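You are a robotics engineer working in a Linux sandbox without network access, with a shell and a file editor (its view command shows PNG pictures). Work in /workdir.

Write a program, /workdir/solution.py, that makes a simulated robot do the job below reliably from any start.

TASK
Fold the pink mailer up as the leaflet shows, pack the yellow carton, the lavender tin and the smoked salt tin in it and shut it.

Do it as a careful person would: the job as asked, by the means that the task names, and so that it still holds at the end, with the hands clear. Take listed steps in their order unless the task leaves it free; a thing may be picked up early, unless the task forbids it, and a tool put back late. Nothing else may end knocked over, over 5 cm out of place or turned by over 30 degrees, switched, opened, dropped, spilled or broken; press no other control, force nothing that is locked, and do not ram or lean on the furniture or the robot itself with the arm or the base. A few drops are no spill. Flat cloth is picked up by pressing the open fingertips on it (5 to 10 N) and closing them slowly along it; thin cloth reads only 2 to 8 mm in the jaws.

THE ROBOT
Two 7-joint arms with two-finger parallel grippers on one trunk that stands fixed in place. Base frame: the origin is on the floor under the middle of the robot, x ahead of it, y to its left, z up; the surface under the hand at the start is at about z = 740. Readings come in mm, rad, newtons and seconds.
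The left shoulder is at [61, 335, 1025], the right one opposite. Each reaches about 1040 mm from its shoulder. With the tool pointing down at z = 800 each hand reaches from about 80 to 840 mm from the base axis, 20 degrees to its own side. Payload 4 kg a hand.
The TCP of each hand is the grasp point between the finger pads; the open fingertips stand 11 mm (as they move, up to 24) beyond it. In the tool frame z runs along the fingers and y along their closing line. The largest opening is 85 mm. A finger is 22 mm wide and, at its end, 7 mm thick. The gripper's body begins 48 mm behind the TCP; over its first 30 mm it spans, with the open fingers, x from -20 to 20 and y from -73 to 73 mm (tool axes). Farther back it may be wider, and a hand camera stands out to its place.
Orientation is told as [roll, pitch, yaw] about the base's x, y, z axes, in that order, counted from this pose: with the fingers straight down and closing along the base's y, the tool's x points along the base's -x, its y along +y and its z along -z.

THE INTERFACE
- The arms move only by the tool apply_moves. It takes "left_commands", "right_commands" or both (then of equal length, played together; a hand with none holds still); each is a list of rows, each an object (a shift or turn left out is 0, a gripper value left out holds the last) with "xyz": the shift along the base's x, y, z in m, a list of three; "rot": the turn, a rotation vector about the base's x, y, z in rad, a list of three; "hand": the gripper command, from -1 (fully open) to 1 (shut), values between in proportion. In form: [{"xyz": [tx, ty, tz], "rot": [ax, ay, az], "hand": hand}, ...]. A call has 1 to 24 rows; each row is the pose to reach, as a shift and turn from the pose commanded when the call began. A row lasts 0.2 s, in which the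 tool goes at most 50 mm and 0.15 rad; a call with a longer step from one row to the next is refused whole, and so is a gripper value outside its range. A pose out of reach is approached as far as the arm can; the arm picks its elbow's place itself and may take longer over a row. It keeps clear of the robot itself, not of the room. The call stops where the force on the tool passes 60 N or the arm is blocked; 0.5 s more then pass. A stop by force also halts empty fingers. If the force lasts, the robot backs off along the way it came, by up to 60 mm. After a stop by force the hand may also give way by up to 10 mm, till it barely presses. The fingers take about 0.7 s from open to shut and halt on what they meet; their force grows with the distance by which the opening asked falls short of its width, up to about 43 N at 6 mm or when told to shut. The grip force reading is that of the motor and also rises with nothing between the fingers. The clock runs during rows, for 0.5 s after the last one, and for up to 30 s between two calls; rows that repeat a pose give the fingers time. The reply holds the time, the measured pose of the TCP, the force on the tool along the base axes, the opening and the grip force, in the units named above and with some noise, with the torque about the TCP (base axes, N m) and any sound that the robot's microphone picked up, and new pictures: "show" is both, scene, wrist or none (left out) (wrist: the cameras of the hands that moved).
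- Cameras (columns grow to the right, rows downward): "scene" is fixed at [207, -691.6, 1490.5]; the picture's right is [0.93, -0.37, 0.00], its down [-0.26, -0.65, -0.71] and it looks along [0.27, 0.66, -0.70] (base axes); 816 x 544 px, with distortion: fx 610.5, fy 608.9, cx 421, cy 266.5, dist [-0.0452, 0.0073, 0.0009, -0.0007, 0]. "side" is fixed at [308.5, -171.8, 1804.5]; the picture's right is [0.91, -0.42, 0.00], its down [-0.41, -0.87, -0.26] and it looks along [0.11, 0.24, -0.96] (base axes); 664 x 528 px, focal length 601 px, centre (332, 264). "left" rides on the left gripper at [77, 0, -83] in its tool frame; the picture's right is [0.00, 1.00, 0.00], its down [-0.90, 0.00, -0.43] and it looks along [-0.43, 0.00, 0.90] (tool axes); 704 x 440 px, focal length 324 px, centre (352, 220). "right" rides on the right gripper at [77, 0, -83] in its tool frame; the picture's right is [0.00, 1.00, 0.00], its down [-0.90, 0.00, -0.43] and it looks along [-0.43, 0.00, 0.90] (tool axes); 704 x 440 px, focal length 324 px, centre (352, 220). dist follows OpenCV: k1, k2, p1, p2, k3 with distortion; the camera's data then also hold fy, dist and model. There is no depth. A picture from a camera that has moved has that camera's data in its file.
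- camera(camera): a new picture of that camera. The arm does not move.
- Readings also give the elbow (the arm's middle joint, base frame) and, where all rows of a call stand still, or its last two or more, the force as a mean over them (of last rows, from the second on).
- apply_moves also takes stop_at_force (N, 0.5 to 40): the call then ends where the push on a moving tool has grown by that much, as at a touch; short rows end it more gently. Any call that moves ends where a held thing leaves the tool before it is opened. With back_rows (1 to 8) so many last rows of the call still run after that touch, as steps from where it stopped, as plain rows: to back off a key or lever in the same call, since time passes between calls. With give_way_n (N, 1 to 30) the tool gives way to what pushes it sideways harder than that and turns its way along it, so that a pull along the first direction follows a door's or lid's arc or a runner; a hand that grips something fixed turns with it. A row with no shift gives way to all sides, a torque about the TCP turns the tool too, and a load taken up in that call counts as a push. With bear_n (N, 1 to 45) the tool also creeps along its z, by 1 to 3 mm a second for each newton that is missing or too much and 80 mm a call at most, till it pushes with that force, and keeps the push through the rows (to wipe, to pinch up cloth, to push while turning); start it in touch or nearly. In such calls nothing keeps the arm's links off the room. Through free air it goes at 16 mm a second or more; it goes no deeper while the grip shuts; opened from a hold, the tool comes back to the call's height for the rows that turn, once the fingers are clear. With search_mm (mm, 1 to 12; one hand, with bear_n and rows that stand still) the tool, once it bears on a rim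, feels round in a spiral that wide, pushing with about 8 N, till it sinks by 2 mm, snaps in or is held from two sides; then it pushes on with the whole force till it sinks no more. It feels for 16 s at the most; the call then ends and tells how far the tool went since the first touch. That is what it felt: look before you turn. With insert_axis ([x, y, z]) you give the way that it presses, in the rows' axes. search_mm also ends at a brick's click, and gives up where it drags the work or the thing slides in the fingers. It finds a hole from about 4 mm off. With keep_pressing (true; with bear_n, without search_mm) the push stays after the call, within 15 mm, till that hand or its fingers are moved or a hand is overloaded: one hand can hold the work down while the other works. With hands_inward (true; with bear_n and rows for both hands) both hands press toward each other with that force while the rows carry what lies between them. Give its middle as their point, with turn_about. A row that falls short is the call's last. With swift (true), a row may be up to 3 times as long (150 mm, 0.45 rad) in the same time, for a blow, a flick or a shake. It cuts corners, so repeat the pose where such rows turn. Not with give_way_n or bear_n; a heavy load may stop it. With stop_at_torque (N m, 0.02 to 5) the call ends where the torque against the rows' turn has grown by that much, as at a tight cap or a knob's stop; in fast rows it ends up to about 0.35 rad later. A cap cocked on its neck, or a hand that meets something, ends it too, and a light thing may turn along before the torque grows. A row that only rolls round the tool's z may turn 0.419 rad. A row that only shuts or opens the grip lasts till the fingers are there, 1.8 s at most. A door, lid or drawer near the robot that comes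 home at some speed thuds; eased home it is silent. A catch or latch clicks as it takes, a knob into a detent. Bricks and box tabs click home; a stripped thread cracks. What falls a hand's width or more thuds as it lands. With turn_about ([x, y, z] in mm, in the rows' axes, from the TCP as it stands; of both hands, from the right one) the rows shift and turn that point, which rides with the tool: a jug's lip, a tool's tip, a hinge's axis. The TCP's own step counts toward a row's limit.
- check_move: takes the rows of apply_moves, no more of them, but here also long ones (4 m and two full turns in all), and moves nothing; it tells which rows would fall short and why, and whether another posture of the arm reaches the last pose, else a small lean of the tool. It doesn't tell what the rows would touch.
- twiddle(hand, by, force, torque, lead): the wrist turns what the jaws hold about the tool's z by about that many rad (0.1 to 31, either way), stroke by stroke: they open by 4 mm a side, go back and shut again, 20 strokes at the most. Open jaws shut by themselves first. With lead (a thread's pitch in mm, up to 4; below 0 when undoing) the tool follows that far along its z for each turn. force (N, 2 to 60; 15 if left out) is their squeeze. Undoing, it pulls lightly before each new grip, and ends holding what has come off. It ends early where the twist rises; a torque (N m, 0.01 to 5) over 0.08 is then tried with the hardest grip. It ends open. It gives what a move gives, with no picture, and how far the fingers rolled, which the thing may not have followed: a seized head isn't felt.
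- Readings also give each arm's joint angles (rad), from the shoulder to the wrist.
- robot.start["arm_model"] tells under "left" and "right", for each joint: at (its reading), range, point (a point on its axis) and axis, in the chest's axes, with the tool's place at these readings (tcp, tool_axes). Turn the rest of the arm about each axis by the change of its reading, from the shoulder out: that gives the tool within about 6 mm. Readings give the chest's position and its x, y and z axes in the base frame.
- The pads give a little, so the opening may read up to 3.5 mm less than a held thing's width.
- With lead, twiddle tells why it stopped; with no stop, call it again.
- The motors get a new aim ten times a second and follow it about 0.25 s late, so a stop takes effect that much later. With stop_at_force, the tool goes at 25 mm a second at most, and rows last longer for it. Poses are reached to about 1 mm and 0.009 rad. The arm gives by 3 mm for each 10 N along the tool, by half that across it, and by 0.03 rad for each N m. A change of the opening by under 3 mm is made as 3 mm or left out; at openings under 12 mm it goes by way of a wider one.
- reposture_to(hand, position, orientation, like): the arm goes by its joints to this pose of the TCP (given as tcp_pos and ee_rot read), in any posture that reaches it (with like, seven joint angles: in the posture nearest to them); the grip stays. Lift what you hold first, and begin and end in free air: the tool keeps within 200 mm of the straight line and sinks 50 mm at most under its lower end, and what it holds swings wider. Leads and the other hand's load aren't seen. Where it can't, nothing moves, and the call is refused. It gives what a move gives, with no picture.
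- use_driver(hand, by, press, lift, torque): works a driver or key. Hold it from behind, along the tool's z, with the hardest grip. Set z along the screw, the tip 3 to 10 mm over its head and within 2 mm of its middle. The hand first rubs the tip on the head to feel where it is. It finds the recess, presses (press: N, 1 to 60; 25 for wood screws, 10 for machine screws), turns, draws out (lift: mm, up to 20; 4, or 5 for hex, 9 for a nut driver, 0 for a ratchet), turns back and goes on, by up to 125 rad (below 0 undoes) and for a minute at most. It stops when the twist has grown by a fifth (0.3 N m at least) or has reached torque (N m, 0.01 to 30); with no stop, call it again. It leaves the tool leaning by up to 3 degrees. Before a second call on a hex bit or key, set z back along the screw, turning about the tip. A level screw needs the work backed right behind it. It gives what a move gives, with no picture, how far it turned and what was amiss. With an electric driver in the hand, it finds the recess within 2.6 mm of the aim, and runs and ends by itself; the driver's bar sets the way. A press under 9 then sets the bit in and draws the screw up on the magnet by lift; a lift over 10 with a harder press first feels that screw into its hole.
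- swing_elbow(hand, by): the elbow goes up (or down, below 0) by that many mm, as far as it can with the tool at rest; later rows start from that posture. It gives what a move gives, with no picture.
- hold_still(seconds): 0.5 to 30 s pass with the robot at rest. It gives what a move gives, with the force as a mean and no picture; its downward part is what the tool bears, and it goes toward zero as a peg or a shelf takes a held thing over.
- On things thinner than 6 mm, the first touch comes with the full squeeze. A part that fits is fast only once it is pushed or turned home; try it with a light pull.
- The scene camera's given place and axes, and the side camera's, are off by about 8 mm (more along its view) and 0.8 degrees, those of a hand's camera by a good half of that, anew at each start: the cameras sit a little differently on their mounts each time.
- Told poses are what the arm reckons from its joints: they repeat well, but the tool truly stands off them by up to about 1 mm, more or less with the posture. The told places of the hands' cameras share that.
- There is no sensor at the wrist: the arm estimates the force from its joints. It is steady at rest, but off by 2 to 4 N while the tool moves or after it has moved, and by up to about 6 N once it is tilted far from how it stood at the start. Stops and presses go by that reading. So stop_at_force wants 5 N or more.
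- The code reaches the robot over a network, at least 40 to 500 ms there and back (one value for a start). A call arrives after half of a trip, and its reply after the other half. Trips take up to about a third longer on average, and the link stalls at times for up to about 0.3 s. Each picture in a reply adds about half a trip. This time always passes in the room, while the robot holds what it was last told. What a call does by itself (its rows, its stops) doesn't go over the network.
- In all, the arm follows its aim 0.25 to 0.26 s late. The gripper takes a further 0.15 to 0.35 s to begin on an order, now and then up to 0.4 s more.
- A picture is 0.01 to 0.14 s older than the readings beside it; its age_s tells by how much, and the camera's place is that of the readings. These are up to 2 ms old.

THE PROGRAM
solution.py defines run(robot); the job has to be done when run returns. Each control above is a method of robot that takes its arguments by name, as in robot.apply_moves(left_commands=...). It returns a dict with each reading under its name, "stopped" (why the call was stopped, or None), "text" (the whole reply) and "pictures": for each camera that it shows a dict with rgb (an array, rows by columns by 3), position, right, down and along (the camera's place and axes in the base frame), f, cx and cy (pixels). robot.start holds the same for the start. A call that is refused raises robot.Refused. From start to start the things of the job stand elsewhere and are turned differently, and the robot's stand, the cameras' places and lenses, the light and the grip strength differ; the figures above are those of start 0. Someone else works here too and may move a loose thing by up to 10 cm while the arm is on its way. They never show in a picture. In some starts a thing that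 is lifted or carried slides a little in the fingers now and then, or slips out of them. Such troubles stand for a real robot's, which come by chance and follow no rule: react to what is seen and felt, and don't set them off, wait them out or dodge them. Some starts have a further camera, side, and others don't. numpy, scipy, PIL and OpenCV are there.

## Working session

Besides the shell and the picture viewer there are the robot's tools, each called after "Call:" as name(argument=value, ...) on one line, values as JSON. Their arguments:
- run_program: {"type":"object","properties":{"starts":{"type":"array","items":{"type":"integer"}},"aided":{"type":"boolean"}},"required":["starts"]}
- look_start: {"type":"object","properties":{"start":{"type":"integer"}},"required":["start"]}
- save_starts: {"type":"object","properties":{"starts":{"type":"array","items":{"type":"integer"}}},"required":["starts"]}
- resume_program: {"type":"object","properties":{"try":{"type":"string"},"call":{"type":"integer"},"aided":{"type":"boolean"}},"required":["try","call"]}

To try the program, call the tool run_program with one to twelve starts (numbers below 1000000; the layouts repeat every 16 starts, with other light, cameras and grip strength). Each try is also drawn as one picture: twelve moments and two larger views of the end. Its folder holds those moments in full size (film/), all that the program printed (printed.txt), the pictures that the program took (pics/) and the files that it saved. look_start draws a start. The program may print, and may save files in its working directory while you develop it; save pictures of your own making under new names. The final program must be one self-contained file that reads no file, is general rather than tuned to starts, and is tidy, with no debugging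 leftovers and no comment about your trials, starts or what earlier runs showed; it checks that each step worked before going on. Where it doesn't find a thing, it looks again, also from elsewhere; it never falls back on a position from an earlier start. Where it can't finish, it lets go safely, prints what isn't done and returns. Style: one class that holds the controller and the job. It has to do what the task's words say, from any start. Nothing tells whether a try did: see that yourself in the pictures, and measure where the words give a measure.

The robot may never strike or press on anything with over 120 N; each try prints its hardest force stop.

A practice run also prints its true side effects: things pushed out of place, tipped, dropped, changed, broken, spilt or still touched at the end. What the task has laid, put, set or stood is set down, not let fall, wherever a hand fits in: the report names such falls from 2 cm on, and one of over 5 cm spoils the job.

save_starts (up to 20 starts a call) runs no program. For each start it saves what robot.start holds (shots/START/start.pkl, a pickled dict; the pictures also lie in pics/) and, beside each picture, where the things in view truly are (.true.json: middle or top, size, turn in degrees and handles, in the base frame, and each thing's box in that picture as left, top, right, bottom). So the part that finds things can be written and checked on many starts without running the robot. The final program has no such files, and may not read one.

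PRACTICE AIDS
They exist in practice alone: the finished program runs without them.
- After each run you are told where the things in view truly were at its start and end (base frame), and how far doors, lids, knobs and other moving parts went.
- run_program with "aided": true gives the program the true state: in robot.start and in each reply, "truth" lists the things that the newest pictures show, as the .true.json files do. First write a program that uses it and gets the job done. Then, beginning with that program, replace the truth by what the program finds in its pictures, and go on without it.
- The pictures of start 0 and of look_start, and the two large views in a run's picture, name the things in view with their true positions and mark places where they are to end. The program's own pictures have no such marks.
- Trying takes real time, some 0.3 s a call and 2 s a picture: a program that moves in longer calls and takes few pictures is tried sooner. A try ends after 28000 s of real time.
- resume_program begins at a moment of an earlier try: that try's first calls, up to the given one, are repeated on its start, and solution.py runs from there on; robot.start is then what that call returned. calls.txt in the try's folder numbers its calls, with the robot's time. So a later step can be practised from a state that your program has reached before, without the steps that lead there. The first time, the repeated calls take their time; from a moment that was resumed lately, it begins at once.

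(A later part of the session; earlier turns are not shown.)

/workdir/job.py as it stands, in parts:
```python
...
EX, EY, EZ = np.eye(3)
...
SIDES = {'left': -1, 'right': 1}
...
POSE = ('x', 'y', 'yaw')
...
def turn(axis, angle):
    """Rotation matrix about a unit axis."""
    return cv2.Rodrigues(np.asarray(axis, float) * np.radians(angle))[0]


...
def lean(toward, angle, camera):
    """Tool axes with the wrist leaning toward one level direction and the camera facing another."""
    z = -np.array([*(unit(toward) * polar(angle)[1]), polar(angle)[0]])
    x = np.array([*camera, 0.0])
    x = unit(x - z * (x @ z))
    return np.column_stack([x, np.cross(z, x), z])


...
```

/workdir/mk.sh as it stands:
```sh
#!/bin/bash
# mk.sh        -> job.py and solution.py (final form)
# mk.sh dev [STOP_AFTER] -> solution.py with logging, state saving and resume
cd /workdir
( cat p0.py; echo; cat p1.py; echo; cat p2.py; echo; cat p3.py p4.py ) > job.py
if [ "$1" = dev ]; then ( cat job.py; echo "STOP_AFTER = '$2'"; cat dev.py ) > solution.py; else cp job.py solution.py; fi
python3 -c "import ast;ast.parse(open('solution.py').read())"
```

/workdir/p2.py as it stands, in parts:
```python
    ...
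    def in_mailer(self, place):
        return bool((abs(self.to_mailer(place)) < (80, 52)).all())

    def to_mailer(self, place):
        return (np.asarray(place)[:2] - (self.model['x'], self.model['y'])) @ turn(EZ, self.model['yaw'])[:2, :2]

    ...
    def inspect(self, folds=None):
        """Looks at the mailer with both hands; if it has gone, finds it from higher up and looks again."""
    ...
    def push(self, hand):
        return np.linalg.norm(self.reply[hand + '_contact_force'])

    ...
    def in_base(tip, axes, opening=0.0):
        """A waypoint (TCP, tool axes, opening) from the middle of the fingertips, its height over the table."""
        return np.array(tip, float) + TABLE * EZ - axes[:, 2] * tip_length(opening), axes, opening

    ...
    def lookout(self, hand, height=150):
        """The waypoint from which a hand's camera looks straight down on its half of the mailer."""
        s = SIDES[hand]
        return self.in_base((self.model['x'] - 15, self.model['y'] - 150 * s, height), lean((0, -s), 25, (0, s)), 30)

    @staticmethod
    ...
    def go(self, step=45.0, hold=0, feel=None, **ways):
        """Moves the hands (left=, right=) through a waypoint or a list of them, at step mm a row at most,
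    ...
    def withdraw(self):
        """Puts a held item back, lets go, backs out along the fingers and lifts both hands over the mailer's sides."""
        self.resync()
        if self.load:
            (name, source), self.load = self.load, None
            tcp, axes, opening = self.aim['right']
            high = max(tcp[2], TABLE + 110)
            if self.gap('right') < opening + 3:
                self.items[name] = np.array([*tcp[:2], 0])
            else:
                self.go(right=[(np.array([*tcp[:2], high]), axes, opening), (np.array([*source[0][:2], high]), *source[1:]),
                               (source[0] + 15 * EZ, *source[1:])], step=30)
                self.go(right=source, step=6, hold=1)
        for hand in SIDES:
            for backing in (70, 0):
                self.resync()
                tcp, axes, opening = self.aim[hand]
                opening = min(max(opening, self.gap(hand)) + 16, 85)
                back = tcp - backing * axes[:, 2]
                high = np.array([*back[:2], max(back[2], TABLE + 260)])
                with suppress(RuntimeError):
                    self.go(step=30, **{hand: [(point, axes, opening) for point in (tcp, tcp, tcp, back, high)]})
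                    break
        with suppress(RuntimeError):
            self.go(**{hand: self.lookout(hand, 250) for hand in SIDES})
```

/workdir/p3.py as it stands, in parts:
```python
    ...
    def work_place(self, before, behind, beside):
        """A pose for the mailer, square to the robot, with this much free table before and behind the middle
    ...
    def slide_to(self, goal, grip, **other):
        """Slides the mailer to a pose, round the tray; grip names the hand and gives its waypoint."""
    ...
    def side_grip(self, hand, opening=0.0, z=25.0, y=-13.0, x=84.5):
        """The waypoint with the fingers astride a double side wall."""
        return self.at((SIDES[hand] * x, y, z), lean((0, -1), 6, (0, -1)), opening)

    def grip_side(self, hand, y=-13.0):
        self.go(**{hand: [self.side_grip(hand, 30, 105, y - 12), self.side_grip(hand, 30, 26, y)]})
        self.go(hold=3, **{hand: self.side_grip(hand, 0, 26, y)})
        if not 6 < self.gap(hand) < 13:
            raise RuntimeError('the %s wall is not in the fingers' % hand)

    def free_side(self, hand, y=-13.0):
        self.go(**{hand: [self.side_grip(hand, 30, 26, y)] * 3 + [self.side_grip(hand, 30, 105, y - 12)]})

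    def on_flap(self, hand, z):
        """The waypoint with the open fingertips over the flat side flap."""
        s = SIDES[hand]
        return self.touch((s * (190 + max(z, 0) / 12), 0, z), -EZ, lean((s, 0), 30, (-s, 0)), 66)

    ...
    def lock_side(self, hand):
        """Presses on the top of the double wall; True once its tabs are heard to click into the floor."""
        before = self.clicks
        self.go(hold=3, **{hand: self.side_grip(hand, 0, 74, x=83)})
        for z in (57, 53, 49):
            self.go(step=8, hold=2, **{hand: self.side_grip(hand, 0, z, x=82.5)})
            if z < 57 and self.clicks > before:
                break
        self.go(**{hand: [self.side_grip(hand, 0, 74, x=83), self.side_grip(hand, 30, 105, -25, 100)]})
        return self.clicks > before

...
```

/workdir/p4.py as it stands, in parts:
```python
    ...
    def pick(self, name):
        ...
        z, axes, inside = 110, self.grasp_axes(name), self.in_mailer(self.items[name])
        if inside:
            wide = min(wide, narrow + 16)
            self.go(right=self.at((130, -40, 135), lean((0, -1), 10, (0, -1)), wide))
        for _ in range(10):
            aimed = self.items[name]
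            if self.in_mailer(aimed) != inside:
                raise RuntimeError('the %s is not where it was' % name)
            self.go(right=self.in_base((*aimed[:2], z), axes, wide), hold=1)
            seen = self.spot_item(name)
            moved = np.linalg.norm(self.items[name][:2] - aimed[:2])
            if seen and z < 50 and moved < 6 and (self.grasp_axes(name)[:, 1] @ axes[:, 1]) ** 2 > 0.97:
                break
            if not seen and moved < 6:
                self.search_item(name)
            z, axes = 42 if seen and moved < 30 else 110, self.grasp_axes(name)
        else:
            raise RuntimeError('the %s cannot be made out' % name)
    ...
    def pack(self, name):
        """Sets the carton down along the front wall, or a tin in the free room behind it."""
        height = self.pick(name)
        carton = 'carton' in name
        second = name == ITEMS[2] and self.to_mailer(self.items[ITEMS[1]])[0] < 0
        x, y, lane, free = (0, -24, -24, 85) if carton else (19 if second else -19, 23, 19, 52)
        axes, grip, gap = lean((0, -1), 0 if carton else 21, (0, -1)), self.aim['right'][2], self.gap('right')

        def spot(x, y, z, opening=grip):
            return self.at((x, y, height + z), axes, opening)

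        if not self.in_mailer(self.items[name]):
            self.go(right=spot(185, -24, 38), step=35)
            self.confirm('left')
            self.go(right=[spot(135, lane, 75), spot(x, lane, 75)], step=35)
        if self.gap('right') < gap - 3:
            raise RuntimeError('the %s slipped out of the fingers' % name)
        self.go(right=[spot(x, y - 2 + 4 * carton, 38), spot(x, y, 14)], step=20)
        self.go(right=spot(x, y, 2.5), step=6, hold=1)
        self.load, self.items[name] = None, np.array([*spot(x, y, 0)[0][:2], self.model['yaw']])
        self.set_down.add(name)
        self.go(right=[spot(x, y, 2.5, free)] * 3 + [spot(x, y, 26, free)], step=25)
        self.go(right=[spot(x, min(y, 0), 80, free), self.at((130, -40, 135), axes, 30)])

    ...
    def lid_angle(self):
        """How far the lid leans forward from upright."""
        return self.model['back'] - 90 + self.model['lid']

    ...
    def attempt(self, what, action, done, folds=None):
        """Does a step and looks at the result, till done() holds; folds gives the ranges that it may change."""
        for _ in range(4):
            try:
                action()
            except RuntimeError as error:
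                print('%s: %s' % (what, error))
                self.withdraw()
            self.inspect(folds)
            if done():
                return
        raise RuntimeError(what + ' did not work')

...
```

```bash
cd /workdir && python3 - <<'E'
def sub(f,a,b):
    s=open(f).read(); assert s.count(a)==1,(f,a,s.count(a)); open(f,'w').write(s.replace(a,b))
sub('p2.py','''        s = SIDES[hand]
        return self.in_base((self.model['x'] - 15, self.model['y'] - 150 * s, height), lean((0, -s), 25, (0, s)), 30)
''','''        s, (x, y) = SIDES[hand], np.clip((self.model['x'], self.model['y']), (280, 60), (540, 380))
        return self.in_base((x - 15, y - 150 * s, height), lean((0, -s), 25, (0, s)), 30)

    def round_lid(self, waypoint):
        """The right hand's way to a waypoint; it passes the standing lid and its flat wing well to the side."""
        ends = self.aim['right'], waypoint
        x, y = np.transpose([self.to_mailer(end[0]) for end in ends])
        if y[0] * y[1] > 0 and x.min() > 150:
            return [waypoint]
        shifts = np.outer(np.maximum(260 - x, 0), turn(EZ, self.model['yaw']) @ EX)
        return [(tcp + shift, axes, opening) for (tcp, axes, opening), shift in zip(ends, shifts)] + [waypoint]
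''')
sub('p2.py','''                self.go(right=[(np.array([*tcp[:2], high]), axes, opening), (np.array([*source[0][:2], high]), *source[1:]),
                               (source[0] + 15 * EZ, *source[1:])], step=30)
                self.go(right=source, step=6, hold=1)
''','''                with suppress(RuntimeError):
                    self.go(right=(np.array([*tcp[:2], high]), axes, opening), step=30)
                    if not self.in_mailer(source[0]):
                        self.go(right=self.round_lid((np.array([*source[0][:2], high]), *source[1:])), step=30)
                    self.go(right=(source[0] + 15 * EZ, *source[1:]), step=30)
                    self.go(right=source, step=6, hold=1)
''')
sub('p4.py','''            self.go(right=self.in_base((*aimed[:2], z), axes, wide), hold=1)
''','''            over = self.in_base((*aimed[:2], z), axes, wide)
            self.go(right=over if inside else self.round_lid(over), hold=1)
''')
sub('p4.py','''            self.go(right=spot(185, -24, 38), step=35)
''','''            self.go(right=self.round_lid(spot(185, -24, 38)), step=35)
''')
sub('p3.py','''        for z in (57, 53, 49):
            self.go(step=8, hold=2, **{hand: self.side_grip(hand, 0, z, x=82.5)})
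            if z < 57 and self.clicks > before:
                break
''','''        for z in (57, 53, 49, 45):
            self.go(step=8, hold=2, **{hand: self.side_grip(hand, 0, z, x=82.5)})
            if self.push(hand) > 32:
                break
''')
sub('p3.py','''    def on_flap(self''','''    def slide_back(self):
        """Brings the folded mailer, while its lid stands open, back to its work place if it has been shifted."""
        goal = self.work_place(75, 150, 150)
        astray = max(abs(self.model[key] - goal[key]) / limit for key, limit in zip(POSE, (30, 30, 10)))
        if astray > 1 and len(self.locked) == 2 and self.lid_angle() < 20:
            self.grip_side('left', -25)
            self.slide_to(goal, ('left', lambda: self.side_grip('left', 0, 26, -25)), right=lambda: self.lookout('right', 250))
            self.free_side('left', -25)
            self.inspect()

    def on_flap(self''')
sub('p4.py','''            try:
                action()
''','''            try:
                self.slide_back()
                action()
''')
E
./mk.sh dev; python3 dry.py 6,4,13,14,1,8 all 2>&1 | grep -E "==|pick|pack|round|REACH|HEAD|ARMS|Not"
```

```text
== start 6 span [325. 743.] tray [ 682.  -30. -174.] W [(425, 254), (425, 254), (425, 254), (425, 254)]
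The mailer is folded, packed and shut.
== start 4 span [184. 622.] tray [ 579.  -55. -104.] W [(320, 230), (425, 317), (425, 317), (425, 230)]
The mailer is folded, packed and shut.
== start 13 span [268. 687.] tray [595. -42. -97.] W [(385, 230), (425, 317), (425, 317), (425, 230)]
The mailer is folded, packed and shut.
== start 14 span [249. 681.] tray [ 451. -112.  -18.] W [(379, 260), (425, 302), (425, 302), (425, 230)]
The mailer is folded, packed and shut.
== start 1 span [325. 724.] tray [ 671. -215.  111.] W [(422, 230), (425, 230), (425, 230), (425, 230)]
The mailer is folded, packed and shut.
== start 8 span [202. 619.] tray [ 330. -260. -163.] W [(317, 230), (425, 230), (425, 230), (425, 230)]
The mailer is folded, packed and shut.
```

```bash
cd /workdir && ls && cat mk.sh && wc -l p0.py p1.py p2.py p3.py p4.py dev.py && ls runs | tail -20
```

```text
dev.py
dry.py
ev.py
geo.py
job.py
lk.py
mk.sh
mont.py
old
p0.py
p1.py
p2.py
p3.py
p4.py
pics
runs
shots
solution.py
start0
t1.py
t2.py
v
viz.py
vt.py
#!/bin/bash
# mk.sh        -> job.py and solution.py (final form)
# mk.sh dev [STOP_AFTER] -> solution.py with logging, state saving and resume
cd /workdir
( cat p0.py; echo; cat p1.py; echo; cat p2.py; echo; cat p3.py p4.py ) > job.py
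if [ "$1" = dev ]; then ( cat job.py; echo "STOP_AFTER = '$2'"; cat dev.py ) > solution.py; else cp job.py solution.py; fi
python3 -c "import ast;ast.parse(open('solution.py').read())"
  191 p0.py
  263 p1.py
  216 p2.py
  400 p3.py
  284 p4.py
   67 dev.py
 1421 total
044_start8
044_start9
045_start15
045_start2
045_start4
045_start9
046_start23
046_start25
046_start28
046_start30
047_start16
047_start17
047_start19
047_start41
048_start21
048_start22
048_start24
048_start26
048_start27
048_start57
```

```bash
cd /workdir && cat p0.py p1.py
```

```text
"""Fold the pink mailer, pack the yellow carton and the two tins in it and shut it.

Lengths are in mm, angles in degrees.  Fingertip places are told in the mailer's frame: the origin is
on the table under the middle of its floor, X runs to the right along the front wall, Y toward the
back wall and the lid, Z up.  The mailer is followed with a model of hinged panels that is fitted to
the pictures of the hand cameras.
"""
import re
from contextlib import suppress

import cv2
import numpy as np
from scipy.spatial.transform import Rotation

TABLE = 740.0
BOARD = 3.0
EX, EY, EZ = np.eye(3)
TOOL_DOWN = np.diag([-1.0, 1.0, -1.0])
SIDES = {'left': -1, 'right': 1}
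OTHER = {'left': 'right', 'right': 'left'}
POSE = ('x', 'y', 'yaw')
ITEMS = ('yellow carton', 'lavender tin', 'smoked salt tin')
EAR_FOLDED = 72.0
# How far a hand camera may sit off its mount (shift, turn) and the hand off its told place (shift).
MOUNT = {(hand, k): spread for hand in SIDES for k, spread in enumerate([5] * 3 + [0.5] * 3 + [0.6] * 3)}


def unit(v):
    v = np.asarray(v, float)
    return v / np.linalg.norm(v)


def turn(axis, angle):
    """Rotation matrix about a unit axis."""
    return cv2.Rodrigues(np.asarray(axis, float) * np.radians(angle))[0]


def polar(angle):
    return np.array([np.cos(np.radians(angle)), np.sin(np.radians(angle))])


def wrap(angle, period=360.0):
    return (angle + period / 2) % period - period / 2


def tip_length(opening):
    """How far the fingertips stand beyond the TCP at this opening."""
    return np.sqrt(57.5 ** 2 - (opening / 2 - 5.7) ** 2) - 33.4


def lean(toward, angle, camera):
    """Tool axes with the wrist leaning toward one level direction and the camera facing another."""
    z = -np.array([*(unit(toward) * polar(angle)[1]), polar(angle)[0]])
    x = np.array([*camera, 0.0])
    x = unit(x - z * (x @ z))
    return np.column_stack([x, np.cross(z, x), z])


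def split_axes(axes, side):
    """Tool axes as a tilt (two values) and a heading of the camera that stays within the wrist's travel."""
    across = np.cross(-EZ, axes[:, 2])
    tilt = across * np.arctan2(np.linalg.norm(across), -axes[2, 2]) / max(np.linalg.norm(across), 1e-9)
    camera = cv2.Rodrigues(-tilt)[0] @ axes[:, 0]
    heading = np.degrees(np.arctan2(camera[1], camera[0]))
    return np.array([*np.degrees(tilt[:2]), wrap(heading - 45 * side) + 45 * side])


def join_axes(angles):
    return cv2.Rodrigues(np.radians([*angles[:2], 0]))[0] @ turn(EZ, angles[2] + 180) @ TOOL_DOWN


def side_point(side, outer, top, inner, along):
    """A point on the outside of an inner side wall, this far from its fold, at these three fold angles."""
    x, z = ((88, 1.5) + 61 * polar(outer) + 6.5 * polar(outer + top) + along * polar(outer + top + inner)
            + 1.5 * polar(outer + top + inner - 90))
    return np.array([side * x, 0, z])


def lid_point(lid, along, tuck=0.0, down=0.0):
    """Y and Z of a point on the outside of the lid or, with tuck and down, of its tuck flap."""
    return (54, 62.5) + along * polar(90 + lid) + down * polar(90 + lid + tuck) + 1.5 * polar(lid + tuck)


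def blank_panels():
    """The flat blank: name -> (parent, point on the hinge, hinge axis, convex outline)."""
    panels = {
        'floor': (None, (0, 0), (1, 0), [(-88, -54), (88, -54), (88, 54), (-88, 54)]),
        'front': ('floor', (0, -54), (-1, 0), [(-85, -115), (85, -115), (85, -54), (-85, -54)]),
        'back': ('floor', (0, 54), (1, 0), [(-85, 54), (85, 54), (85, 115), (-85, 115)]),
        'lid': ('back', (0, 115), (1, 0), [(-77.5, 115), (77.5, 115), (77.5, 219.5), (-77.5, 219.5)]),
        'tuck': ('lid', (0, 219.5), (1, 0), [(-72.5, 219.5), (72.5, 219.5), (72.5, 258), (66.3, 268.6), (55.5, 274.5),
                                             (-55.5, 274.5), (-66.3, 268.6), (-72.5, 258)])}
    for side, s in SIDES.items():
        for name, parent, outline in (
                ('front ear', 'front', [(85, -113), (109.5, -112), (135, -97), (135, -57.5), (85, -57.5)]),
                ('back ear', 'back', [(85, 57.5), (135, 57.5), (135, 97), (109.5, 112), (85, 113)]),
                ('outer', 'floor', [(88, -55.5), (149.2, -55.5), (149.2, 55.5), (88, 55.5)]),
                ('top', side + ' outer', [(149.2, -51.3), (156, -51.3), (156, 51.3), (149.2, 51.3)]),
                ('inner', side + ' top', [(156, -51.3), (215.5, -48.7), (215.5, 48.7), (156, 51.3)]),
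                ('wing', 'lid', [(77.5, 117), (90, 120), (101, 126.7), (111.3, 137), (121.5, 150), (129.3, 162),
                                 (129.3, 195.3), (77.5, 213.3)])):
            panels[side + ' ' + name] = (parent, (s * outline[0][0], 0), (0, -s),
                                         [(s * x, y) for x, y in outline][::s])
    return {name: (parent, np.array([*point, BOARD / 2]), np.array([*axis, 0.0]), np.array(outline, float))
            for name, (parent, point, axis, outline) in panels.items()}


PANELS = blank_panels()
FOLDS = tuple(PANELS)[1:]


def panel_shapes():
    """Per panel its corners, its bounding planes and which of these are pink (faces and folds, but not
    cut edges); and points along all edges as rows of panel index, place and direction."""
    corners = np.zeros((len(PANELS), 16, 3))
    planes = np.zeros((len(PANELS), 10, 4), np.float32)
    pink = np.ones((len(PANELS), 10), bool)
    samples = []
    for i, (name, (_, _, _, outline)) in enumerate(PANELS.items()):
        hinges = [(point[:2], axis[:2]) for child, (parent, point, axis, _) in PANELS.items()
                  if parent and name in (child, parent)]
        corners[i] = [(*outline[k % len(outline)], z) for k in range(8) for z in (0, BOARD)]
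        planes[i] = (0, 0, -1, 0)
        planes[i, 9] = (0, 0, 1, BOARD)
        for k, (a, b) in enumerate(zip(outline, np.roll(outline, -1, 0))):
            along = unit(b - a)
            normal = np.array([along[1], -along[0]])
            planes[i, k] = (*normal, 0, normal @ a)
            pink[i, k] = any(abs(normal @ axis) < 0.01 and abs(normal @ (a - point)) < 1 for point, axis in hinges)
            count = int(np.linalg.norm(b - a) / 7) + 1
            samples += [(i, *(a + (b - a) * (j + 0.5) / count), z, *along, 0)
                        for j in range(count) for z in (0, BOARD)]
    return corners, planes, pink, np.array(samples)


CORNERS, PLANES, PLANE_IS_PINK, EDGE_POINTS = panel_shapes()


def panel_frames(model):
    """Rotations and shifts that take the panels from the flat blank to their places in the base frame."""
    frames = {'floor': (turn(EZ, model['yaw']), np.array([model['x'], model['y'], TABLE]))}
    for name in FOLDS:
        parent, point, axis, _ = PANELS[name]
        rot, shift = frames[parent]
        fold = turn(axis, model[name])
        frames[name] = rot @ fold, shift + rot @ (point - fold @ point)
    return np.array([f[0] for f in frames.values()]), np.array([f[1] for f in frames.values()])


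def panel_corners(model):
    rots, shifts = panel_frames(model)
    return CORNERS @ rots.transpose(0, 2, 1) + shifts[:, None]


def cast_rays(origin, rays, frames):
    """Where each ray first meets the mailer, in ray lengths, and whether it is pink there."""
    rots, shifts = frames
    normals = PLANES[..., :3] @ rots.transpose(0, 2, 1)
    room = (PLANES[..., 3] - np.einsum('pkj,pj->pk', normals, origin - shifts)).astype(np.float32)
    slope = normals.astype(np.float32) @ rays.T.astype(np.float32) + np.float32(1e-9)
    reach = room[..., None] / slope
    entry = np.where(slope < 0, reach, -np.inf)
    first = entry.max(1)
    first[(first <= 0) | (first > np.where(slope > 0, reach, np.inf).min(1))] = np.inf
    panel, ray = first.argmin(0), np.arange(len(rays))
    depth = first[panel, ray]
    return depth, np.isfinite(depth) & PLANE_IS_PINK[panel, entry[panel, :, ray].argmax(1)]


def clip_convex(points, heights):
    """Points that span the part of a convex body above a plane, from its points' heights over that plane."""
    above = heights > 0
    share = heights[above, None] / (heights[above, None] - heights[~above])
    cuts = points[above, None] + share[..., None] * (points[~above] - points[above, None])
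    return np.vstack([points[above], cuts.reshape(-1, 3)])


def rectangle(length, width):
    return np.array([(-1, -1), (1, -1), (1, 1), (-1, 1)]) * (length / 2, width / 2)


CIRCLE = np.array([polar(a) for a in range(0, 360, 10)])
# Per thing: outlines from above, height, period of its yaw, ranges of log(red / green) and log(blue / green).
THINGS = {
    'blank': ([panel[3] for panel in PANELS.values()], BOARD, 360, (0.16, 1.2), (-0.3, 0.2)),
    'tray': ([rectangle(150, 260)], 8, 180, (0.4, 1.3), (-1.6, -0.33)),
    'yellow carton': ([rectangle(80, 36)], 22, 180, (-0.03, 0.33), (-3.0, -0.55)),
    'lavender tin': ([CIRCLE * 23.5], 25, 1, (0.05, 1.2), (0.2, 2.0)),
    'smoked salt tin': ([CIRCLE * 23.5], 25, 1, (-2.0, -0.14), (-1.0, 0.1))}


class MailerJob:
    """Arm control, vision and the steps of the job."""

    def __init__(self, robot):
        self.robot = robot
        self.reply = robot.start
        self.room_cameras = [name for name in robot.start['pictures'] if name not in SIDES]
        self.model = dict.fromkeys(POSE + FOLDS + tuple(MOUNT), 0.0)
        self.loose = set()      # folds that are free to spring, and so are measured at each look
        self.locked = set()     # side walls that have clicked home
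        self.load = None        # the item in the right hand, with the waypoint at which it was gripped
        self.tray = None        # place and yaw
        self.items = {}         # name -> last known place and yaw
        self.set_down = set()   # items that the hand has set down in the mailer
        self.span = None        # x range of the table that the flat blank has shown to be free
        self.clicks = 0
        self.aim = {}           # hand -> commanded TCP, tool axes and opening
        for hand in SIDES:
            self.aim[hand] = (*self.tool_pose(hand), min(self.reply[hand + '_opening'], 85.0))

    # ---------------------------------------------------------------- vision

    def picture(self, name):
        self.take(self.robot.camera(camera=name))
        return self.make_view(name, self.reply['pictures'][name])

    def room_pictures(self):
        return [self.picture(name) for name in self.room_cameras]

    def make_view(self, name, picture):
        """A picture with its white-balanced colours, how pink each pixel is and what the arms hide."""
        smooth = cv2.GaussianBlur(np.float32(picture['rgb']), (0, 0), 0.7)
        logs = np.log(smooth + 12)
        red, blue = logs[..., 0] - logs[..., 1], logs[..., 2] - logs[..., 1]
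        grey = (abs(red) < 0.16) & (abs(blue) < 0.16) & (logs[..., 1] > 4.6)
        if grey.mean() > 0.03:
            red, blue = red - np.median(red[grey]), blue - np.median(blue[grey])
        pink = np.clip((red + 0.6 * np.minimum(blue, 0)) / 0.28, 0, 1)
        pink *= np.clip((blue + 0.42) / 0.12, 0, 1) * np.clip((0.3 - blue) / 0.12, 0, 1)
        view = dict(name=name, smooth=smooth, red=red, blue=blue, pink=pink,
                    position=np.array(picture['position'], float),
                    axes=np.array([picture['right'], picture['down'], picture['along']], float),
                    focal=picture['f'], centre=np.array([picture['cx'], picture['cy']], float))
        hidden = np.zeros(pink.shape, np.uint8)
        position, axes = self.camera_pose(view, self.model)
        for part in self.arm_parts():
            shown = clip_convex(part, (part - position) @ axes[2] - 25)
            if len(shown):
                cv2.fillConvexPoly(hidden, cv2.convexHull(self.project(view, shown, self.model).astype(np.int32)), 1)
        view['hidden'] = cv2.dilate(hidden & (pink < 0.6), np.ones((7, 7))).astype(bool)
        vote = np.where(view['hidden'], 0, np.clip(4 * pink - 2, -1, 1)).astype(np.float32)
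        view['votes'] = cv2.resize(vote, None, fx=0.25, fy=0.25, interpolation=cv2.INTER_AREA)
        return view

    def arm_parts(self):
        """Convex bodies, as points, that cover the grippers and the arms."""
        ball = np.array([(*(np.cos(b) * polar(a)), np.sin(b)) for a in range(0, 360, 45) for b in (-1.1, 0, 1.1)])
        parts = []
        for hand, side in SIDES.items():
            tcp, axes = self.tool_pose(hand)
            half = self.reply[hand + '_opening'] / 2
            tip = tip_length(2 * half) + 2
            pieces = [[(40, 96, -24, 24, -122, -84)], [(30, 75, -45, 45, -182, -134)], [(-58, 0, -20, 20, -126, -84)],
                      [(-22, 22, -64, 64, -85, -48)]]
            for s in (-1, 1):
                pieces += [[(-13, 13, s * (half - 2), s * (half + 15), tip - 44, tip)],
                           [(-20, 20, s * (half - 2), s * (half + 30), tip - 52, tip - 40),
                            (-20, 20, s * 10, s * (64 + half / 4), -70, -55)]]
            parts += [tcp + np.array([(x, y, z) for box in piece for x in box[:2] for y in box[2:4] for z in box[4:]])
                      @ axes.T for piece in pieces]
            joints = (tcp - 120 * axes[:, 2], tcp - 310 * axes[:, 2], self.reply[hand + '_elbow'], (60, -330 * side, 1025))
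            radii = (42, 56, 60, 62)
            parts += [np.vstack([ball * radii[k] + joints[k], ball * radii[k + 1] + joints[k + 1]]) for k in range(3)]
        return parts

    @staticmethod
    def camera_pose(view, model):
        """A camera's place and axes, set right by what the model knows of its mount."""
        if view['name'] not in SIDES:
            return view['position'], view['axes']
        mount = np.array([model[view['name'], k] for k in range(9)])
        return (view['position'] + mount[:3] @ view['axes'] + mount[6:],
                cv2.Rodrigues(np.radians(mount[3:6]))[0] @ view['axes'])

    def project(self, view, points, model):
        position, axes = self.camera_pose(view, model)
        p = (points - position) @ axes.T
        return view['centre'] + view['focal'] * p[..., :2] / np.maximum(p[..., 2:], 10.0)

    def rays(self, view, pixels, model):
        """The camera's place, and rays through the pixels that are 1 long in the line of sight."""
        position, axes = self.camera_pose(view, model)
        flat = (np.atleast_2d(pixels) - view['centre']) / view['focal']
        return position, flat @ axes[:2] + axes[2]

    def sample(self, view, image, points):
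        """An image's values where a two-dimensional array of points shows in it; 0 outside."""
        return cv2.remap(np.float32(image), np.float32(self.project(view, points, self.model)), None, cv2.INTER_LINEAR)

    def overlap(self, views, model):
        """How much more pink than not pink the model's silhouette covers."""
        corners, total = panel_corners(model), 0.0
        for view in views:
            mask = np.zeros(view['votes'].shape, np.uint8)
            for panel in (self.project(view, corners, model) - 1.5) * 4:
                cv2.fillConvexPoly(mask, cv2.convexHull(panel.astype(np.int32)), 1, cv2.LINE_8, 4)
            total += view['votes'][mask > 0].sum()
        return total

    def match_silhouette(self, views, model, steps, rounds=4):
        """Pattern search for the best overlap; steps holds the first step of each free value."""
        best = self.overlap(views, model)
        for scale in 0.5 ** np.arange(rounds):
            for _ in range(12):
                before = best
                for key, step in steps.items():
                    for change in (step * scale, -step * scale):
                        trial = {**model, key: model[key] + change}
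                        score = self.overlap(views, trial)
                        if score > best + 1:
                            model, best = trial, score
                            break
                if best == before:
                    break
        return model, best

    def find_edges(self, view, model, radius):
        """Edge points of the model that should show as a step from pink to not pink, each with the step
        found near it: rows of EDGE_POINTS, pixels found, outward normals, strengths and shifts."""
        frames = panel_frames(model)
        index = EDGE_POINTS[:, 0].astype(int)
        points = np.einsum('nij,nj->ni', frames[0][index], EDGE_POINTS[:, 1:4]) + frames[1][index]
        pixels = self.project(view, points, model)
        along = self.project(view, points + np.einsum('nij,nj->ni', frames[0][index], EDGE_POINTS[:, 4:]), model)
        along -= pixels
        position, axes = self.camera_pose(view, model)
        depth = (points - position) @ axes[2]
        size = np.array(view['pink'].shape[::-1])
        rows = np.flatnonzero((depth > 40) & (pixels > 5).all(1) & (pixels < size - 6).all(1))
        rows = rows[~view['hidden'][tuple(pixels[rows].round().astype(int).T[::-1])]]
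        rows = rows[cast_rays(*self.rays(view, pixels[rows], model), frames)[0] > depth[rows] - 0.5]
        along = along[rows] / np.maximum(np.linalg.norm(along[rows], axis=1, keepdims=True), 1e-6)
        normals = along[:, ::-1] * (1, -1)
        ahead, behind = (cast_rays(*self.rays(view, pixels[rows] + s * normals, model), frames)[1] for s in (2, -2))
        step = ahead != behind
        rows, along, normals = rows[step], along[step], (normals * np.where(behind, 1, -1)[:, None])[step]
        if not len(rows):
            return rows, along, normals, np.zeros(0), np.zeros(0)
        offsets = np.arange(-radius - 3.0, radius + 4.0)
        grid = pixels[rows, None] + offsets[:, None] * normals[:, None]
        profile = sum(cv2.remap(view['pink'], np.float32(grid + s * along[:, None]), None, cv2.INTER_LINEAR,
                                borderMode=cv2.BORDER_REPLICATE) for s in (-2, 0, 2)) / 3
        fall = (profile[:, :-4] + profile[:, 1:-3] - profile[:, 3:-1] - profile[:, 4:]) / 2
        peak = (fall * np.exp(-(offsets[2:-2] / radius) ** 2 / 2))[:, 1:-1].argmax(1) + 1
        left, strength, right = (fall[np.arange(len(rows)), peak + k] for k in (-1, 0, 1))
        shift = offsets[peak + 2] + np.clip((right - left) / np.maximum(4 * strength - 2 * (left + right), 1e-3), -1, 1)
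        return rows, pixels[rows] + shift[:, None] * normals, normals, strength, shift

    def edge_support(self, views, model, radius=4):
        """Which panel each expected edge point belongs to, and how well it was found (0 to 1)."""
        found = [self.find_edges(view, model, radius) for view in views]
        rows, strength, shift = (np.concatenate([f[k] for f in found]) for k in (0, 3, 4))
        return EDGE_POINTS[rows, 0], np.clip(strength / 0.35, 0, 1) * np.exp(-(shift / radius) ** 2)

    def match_edges(self, views, model, spread, radii=(12, 8, 5, 3, 3)):
        """Robust fit of the model to the edges; spread tells how far each free value may be off."""
        keys = list(spread)
        start = np.array([model[key] for key in keys])
        weight = 1 / np.array([spread[key] for key in keys], float)
        for radius in radii:
            found = [self.find_edges(view, model, radius) for view in views]

            def misfit(trial):
                rots, shifts = panel_frames(trial)
                errors = []
                for view, (rows, pixels, normals, _, _) in zip(views, found):
                    index = EDGE_POINTS[rows, 0].astype(int)
                    points = np.einsum('nij,nj->ni', rots[index], EDGE_POINTS[rows, 1:4]) + shifts[index]
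                    errors.append(((self.project(view, points, trial) - pixels) * normals).sum(1))
                return np.concatenate(errors)

            error = misfit(model)
            slopes = np.column_stack([(misfit({**model, key: model[key] + 0.05}) - error) / 0.05 for key in keys])
            trust = np.clip((np.concatenate([f[3] for f in found]) - 0.15) / 0.3, 0, 1) / 4
            now = np.array([model[key] for key in keys])
            change = np.zeros(len(keys))
            for width in np.array([1, 0.6, 0.4, 0.3, 0.3]) * radius:
                weighted = slopes.T * trust / (1 + ((error + slopes @ change) / width) ** 2) ** 2
                change = -np.linalg.solve(weighted @ slopes + np.diag(weight ** 2),
                                          weighted @ error + weight ** 2 * (now - start))
            model = {**model, **dict(zip(keys, now + change))}
        return model

    def scan_fold(self, views, model, name, low, high):
        """The angle of one fold, within a range, that suits the edges and the silhouette best."""
        def score(angle):
            trial = {**model, name: angle}
            return (self.edge_support(views, trial, 6)[1] - 0.45).sum() + self.overlap(views, trial) / 40
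        best = max(np.arange(low, high + 1, 7.0), key=score)
        return {**model, name: max((best - 2.5, best, best + 2.5), key=score)}

    def rough_place(self, views, name, near=None):
        """Place and yaw at which a thing's colour fills its outline best, seen from above, on the whole table
        or near a place; None if nowhere."""
        outlines, height, period, red, blue = THINGS[name]
        cell = 4.0
        low, high = ((60, -700), (1000, 760)) if near is None else (near[:2] - 220, near[:2] + 220)
        x, y = np.meshgrid(np.arange(low[0], high[0], cell), np.arange(low[1], high[1], cell))
        level = np.dstack([x, y, np.full_like(x, TABLE + min(height, 18))])
        votes, seen = 0, 1e-3
        for view in views:
            mask = (red[0] < view['red']) & (view['red'] < red[1]) & (blue[0] < view['blue']) & (view['blue'] < blue[1])
            mask = cv2.morphologyEx(np.uint8(mask), cv2.MORPH_CLOSE, np.ones((3, 3)))
            if name != 'blank':
                for contour in cv2.findContours(mask, cv2.RETR_EXTERNAL, cv2.CHAIN_APPROX_SIMPLE)[0]:
                    cv2.fillConvexPoly(mask, cv2.convexHull(contour), 1)
            weight = self.sample(view, ~view['hidden'], level) * (3 if view['name'] in SIDES else 1)
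            votes = votes + weight * (2.5 * self.sample(view, mask, level) - 0.5)
            seen = seen + weight
        votes = np.clip(votes / seen, -0.5, 1)
        half = int(max(np.linalg.norm(outline, axis=1).max() for outline in outlines) / cell) + 7
        best, best_score = None, 0.45
        for yaw in range(0, period, 5):
            inside = np.zeros((2 * half + 1, 2 * half + 1), np.float32)
            for outline in outlines:
                corners = outline @ turn(EZ, yaw)[:2, :2].T / cell + half
                cv2.fillConvexPoly(inside, np.int32(corners.round()), 1)
            around = cv2.dilate(inside, np.ones((11, 11))) - cv2.dilate(inside, np.ones((3, 3)))
            scores = cv2.filter2D(votes, -1, inside / inside.sum() - around / around.sum(),
                                  borderType=cv2.BORDER_CONSTANT)
            at = np.unravel_index(scores.argmax(), scores.shape)
            if scores[at] > best_score:
                best, best_score = np.array([x[at], y[at], wrap(yaw)]), scores[at]
        return best

    def trace_top(self, view, name, rough):
        """Exact place and yaw of an item from the rim of its top face; None if that doesn't show clearly."""
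        top = self.ground(rough) + THINGS[name][1]

        def rim(shape):
            """Points and normals of the rim; shape is the carton's yaw, or the radius of a tin or its label."""
            if 'tin' in name:
                return CIRCLE * shape, CIRCLE
            points = [((x, 18 * s), (0, s)) for x in range(-36, 37, 8) for s in (-1, 1)]
            points += [((40 * s, y), (s, 0)) for y in range(-14, 15, 4) for s in (-1, 1)]
            return (np.array(points) @ turn(EZ, shape)[:2, :2].T).transpose(1, 0, 2)

        place, shape = rough[:2], 21.5 if 'tin' in name else rough[2]
        for step, count, gap in ((2.0, 8, 2.0), (0.8, 3, 1.2), (0.25, 3, 1.0)):
            steps = np.arange(-count, count + 1) * step
            places = place + np.array([(x, y) for x in steps for y in steps])
            trials = []
            for trial in np.unique(np.clip(shape + steps / 2, 19, 23.5)) if 'tin' in name else shape + steps * 2:
                points, normals = rim(trial)
                inner, outer = (np.insert(places[:, None] + points + s * normals, 2, top, axis=2) for s in (-gap, gap))
                change = self.sample(view, view['smooth'], inner) - self.sample(view, view['smooth'], outer)
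                shown = self.sample(view, ~view['hidden'], outer) > 0.99
                contrast = np.sqrt(np.linalg.norm(change, axis=2)) * shown
                k = contrast.mean(1).argmax()
                trials.append((contrast[k].mean(), trial, places[k], (contrast[k] > 4).mean()))
            _, shape, place, clear = max(trials, key=lambda t: t[0])
        return np.array([*place, shape]) if clear > 0.7 else None
```

```bash
cd /workdir && cat p2.py
```

```text
    def ground(self, place):
        """Height of what an item stands on at this place: the mailer's floor, the tray or the table."""
        if self.in_mailer(place):
            return TABLE + BOARD
        return TABLE + (4 if self.tray_gap(place[:2]) < 0 else 0)

    def in_mailer(self, place):
        return bool((abs(self.to_mailer(place)) < (80, 52)).all())

    def to_mailer(self, place):
        return (np.asarray(place)[:2] - (self.model['x'], self.model['y'])) @ turn(EZ, self.model['yaw'])[:2, :2]

    def tray_gap(self, points):
        """Least distance of level points from the tray's rim, below 0 within it."""
        outside = abs((np.atleast_2d(points) - self.tray[:2]) @ turn(EZ, self.tray[2])[:2, :2]) - (75, 130)
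        return (np.linalg.norm(np.maximum(outside, 0), axis=1) + np.minimum(outside.max(1), 0)).min()

    def fit_mailer(self, views, model, folds):
        """The model fitted to the views, and how well it suits them (0 to 1); folds gives the ranges of the
        folds that may have changed a lot."""
        for rough in (True, False, False) if folds else (True,):
            for name in sorted(folds, key=FOLDS.index):
                model = self.scan_fold(views, model, name, *folds[name])
            if rough:
                model = self.match_silhouette(views, model, dict(x=6, y=6, yaw=2), 3)[0]
            model = self.match_edges(views, model, dict(x=20, y=20, yaw=8, **dict.fromkeys(sorted(self.loose), 5)))
        support = self.edge_support(views, model)[1]
        return model, support.sum() / max(len(support), 60)

    def look(self, *hands, folds=None):
        """Brings the model up to date with new pictures; False if they don't show the mailer as expected."""
        self.loose |= set(folds or ())
        views = [self.picture(hand) for hand in hands]
        model, support = self.fit_mailer(views, self.model, folds or {})
        if support < 0.4:
            return False
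        self.model = model
        return True

    def confirm(self, hand):
        """A last look by the hand that is about to work on the mailer."""
        before = self.model
        if not self.look(hand) or np.linalg.norm(self.to_mailer((before['x'], before['y']))) > 12:
            raise RuntimeError('the mailer is not where it was')

    def inspect(self, folds=None):
        """Looks at the mailer with both hands; if it has gone, finds it from higher up and looks again."""
        for height in (0, 230, 280):
            if height:
                self.go(**{hand: self.lookout(hand, height) for hand in SIDES}, hold=1)
                views = [self.picture(hand) for hand in SIDES] + self.room_pictures()
                starts = [{**self.model, 'x': self.model['x'] + x, 'y': self.model['y'] + y}
                          for x in (-80, 0, 80) for y in (-80, 0, 80)]
                found = [self.match_silhouette(views, start, dict(x=24, y=24, yaw=12)) for start in starts]
                self.model = max(found, key=lambda f: f[1])[0]
            self.go(**{hand: self.lookout(hand) for hand in SIDES}, hold=1)
            self.keep_posture()
            self.resync()
            if self.look(*SIDES, folds=folds):
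                return
            folds = {**{name: (self.model[name] - 42, self.model[name] + 42) for name in self.loose}, **(folds or {})}
        raise RuntimeError('the mailer cannot be made out')

    # ---------------------------------------------------------------- motion

    def take(self, reply):
        self.reply = {**self.reply, **reply}
        self.clicks += sum(line.count('click') for line in reply['text'].splitlines() if line.startswith('heard'))

    def tool_pose(self, hand):
        """The measured TCP and tool axes in the base frame."""
        offset = [self.model[hand, k] for k in (6, 7, 8)]
        return (np.array(self.reply[hand + '_tcp_pos']) + offset,
                Rotation.from_euler('xyz', self.reply[hand + '_ee_rot']).as_matrix() @ TOOL_DOWN)

    def resync(self, hands=SIDES):
        for hand in hands:
            self.aim[hand] = (*self.tool_pose(hand), self.aim[hand][2])

    def gap(self, hand):
        return self.reply[hand + '_opening']

    def push(self, hand):
        return np.linalg.norm(self.reply[hand + '_contact_force'])

    @staticmethod
    def in_base(tip, axes, opening=0.0):
        """A waypoint (TCP, tool axes, opening) from the middle of the fingertips, its height over the table."""
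        return np.array(tip, float) + TABLE * EZ - axes[:, 2] * tip_length(opening), axes, opening

    def at(self, tip, axes, opening=0.0):
        """A waypoint from fingertips and tool axes in the mailer's frame."""
        yaw = turn(EZ, self.model['yaw'])
        return self.in_base(yaw @ tip + (self.model['x'], self.model['y'], 0), yaw @ axes, opening)

    def touch(self, point, direction, axes, opening=0.0):
        """The waypoint at which the fingertip corner that leads in a direction is at a point."""
        corners = np.array([(x, s * (opening / 2 + y), z) for x in (-11, 11) for s in (-1, 1)
                            for y, z in ((4, 0), (13, -8))]) @ axes.T
        lead = corners @ direction
        return self.at(point - corners[lead > lead.max() - 0.05].mean(0), axes, opening)

    def lookout(self, hand, height=150):
        """The waypoint from which a hand's camera looks straight down on its half of the mailer."""
        s, (x, y) = SIDES[hand], np.clip((self.model['x'], self.model['y']), (280, 60), (540, 380))
        return self.in_base((x - 15, y - 150 * s, height), lean((0, -s), 25, (0, s)), 30)

    def round_lid(self, waypoint):
        """The right hand's way to a waypoint; it passes the standing lid and its flat wing well to the side."""
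        ends = self.aim['right'], waypoint
        x, y = np.transpose([self.to_mailer(end[0]) for end in ends])
        if y[0] * y[1] > 0 and x.min() > 150:
            return [waypoint]
        shifts = np.outer(np.maximum(260 - x, 0), turn(EZ, self.model['yaw']) @ EX)
        return [(tcp + shift, axes, opening) for (tcp, axes, opening), shift in zip(ends, shifts)] + [waypoint]

    @staticmethod
    def stretch(hand, waypoint):
        """Distance of the wrist from the shoulder at a waypoint."""
        return np.linalg.norm(waypoint[0] - 310 * waypoint[1][:, 2] - (60, -330 * SIDES[hand], 1025))

    def plan_rows(self, ways, step):
        """Rows along the hands' waypoints, leg by leg in step with each other, and the leg of each row."""
        rows, legs = {hand: [] for hand in ways}, []
        for leg in range(max(map(len, ways.values()))):
            ends, count = {}, 1
            for hand, way in ways.items():
                ends[hand] = [np.array([*tcp, *split_axes(axes, SIDES[hand]), opening]) for tcp, axes, opening
                              in ((rows[hand] or [self.aim[hand]])[-1], way[min(leg, len(way) - 1)])]
                turns = Rotation.from_matrix([join_axes(p[3:6]) for p in np.linspace(*ends[hand], 9)])
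                swing = 8 * (turns[1:] * turns[:-1].inv()).magnitude().max()
                count = max(count, np.linalg.norm(ends[hand][1][:3] - ends[hand][0][:3]) / step, swing / 0.145)
            count = int(np.ceil(count - 1e-6))
            legs += [leg] * count
            for hand in ways:
                rows[hand] += [(p[:3], join_axes(p[3:6]), p[6]) for p in np.linspace(*ends[hand], count + 1)[1:]]
        return rows, legs

    def go(self, step=45.0, hold=0, feel=None, **ways):
        """Moves the hands (left=, right=) through a waypoint or a list of them, at step mm a row at most,
        and rests there for hold rows.  With feel, meeting that force on the way is an error."""
        ways = {hand: way if isinstance(way, list) else [way] for hand, way in ways.items()}
        rows, legs = self.plan_rows(ways, step)
        legs += legs[-1:] * hold
        for first in range(0, len(legs), 24):
            chunk = {hand: (rows[hand] + rows[hand][-1:] * hold)[first:first + 24] for hand in ways}
            options = dict(stop_at_force=feel) if feel else {}
            self.take(self.robot.apply_moves(**options, **{hand + '_commands': [
                dict(xyz=((tcp - self.aim[hand][0]) / 1000).tolist(), hand=1 - round(float(opening), 1) / 42.5,
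                     rot=Rotation.from_matrix(axes @ self.aim[hand][1].T).as_rotvec().tolist())
                for tcp, axes, opening in chunk[hand]] for hand in ways}))
            stopped = self.reply['stopped']
            row = re.search(r'row (\d+)', stopped or '')
            done = min(int(row.group(1)), len(legs) - first) if row else 0
            self.aim.update({hand: chunk[hand][done - 1] for hand in ways})
            rest = {hand: ways.get(hand, [self.aim[hand]]) for hand in SIDES}
            if stopped:
                self.resync()
                if self.load or 'left the tool' not in stopped:
                    raise RuntimeError(stopped)
                # Such a stop also comes when fingers leave the card they press on; it takes both hands' push.
                leg = legs[max(first + done - 2, 0)]
                return self.go(step, hold, feel, **{hand: way[min(leg, len(way) - 1):] for hand, way in rest.items()})
            short = [hand for hand in ways if hand + ' hand out of reach' in self.reply['text'] and self.push(hand) < 8
                     and np.linalg.norm(self.tool_pose(hand)[0] - self.aim[hand][0]) > 2.5]
            self.resync(short)
            if short and first + 24 < len(legs):
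                leg = legs[first + 24]
                return self.go(step, hold, feel, **{hand: way[min(leg, len(way) - 1):] for hand, way in ways.items()})

    def wait(self, seconds):
        self.take(self.robot.hold_still(seconds=seconds))

    def press(self, hand, waypoint, least=8.0):
        """Presses on the card with a holding hand and checks that it bears."""
        self.go(step=11, hold=1, **{hand: waypoint})
        if self.push(hand) < least:
            raise RuntimeError('the %s hand does not hold the mailer down' % hand)

    def bear_down(self, hand, way):
        """Presses on through waypoints, giving the creases time to yield wherever the push grows high."""
        for waypoint in way:
            for _ in range(4):
                if self.push(hand) > 42:
                    self.wait(2)
            self.go(hold=1, **{hand: waypoint})

    def withdraw(self):
        """Puts a held item back, lets go, backs out along the fingers and lifts both hands over the mailer's sides."""
        self.resync()
        if self.load:
            (name, source), self.load = self.load, None
            tcp, axes, opening = self.aim['right']
            high = max(tcp[2], TABLE + 110)
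            if self.gap('right') < opening + 3:
                self.items[name] = np.array([*tcp[:2], 0])
            else:
                with suppress(RuntimeError):
                    self.go(right=(np.array([*tcp[:2], high]), axes, opening), step=30)
                    if not self.in_mailer(source[0]):
                        self.go(right=self.round_lid((np.array([*source[0][:2], high]), *source[1:])), step=30)
                    self.go(right=(source[0] + 15 * EZ, *source[1:]), step=30)
                    self.go(right=source, step=6, hold=1)
        for hand in SIDES:
            for backing in (70, 0):
                self.resync()
                tcp, axes, opening = self.aim[hand]
                opening = min(max(opening, self.gap(hand)) + 16, 85)
                back = tcp - backing * axes[:, 2]
                high = np.array([*back[:2], max(back[2], TABLE + 260)])
                with suppress(RuntimeError):
                    self.go(step=30, **{hand: [(point, axes, opening) for point in (tcp, tcp, tcp, back, high)]})
                    break
        with suppress(RuntimeError):
            self.go(**{hand: self.lookout(hand, 250) for hand in SIDES})
```

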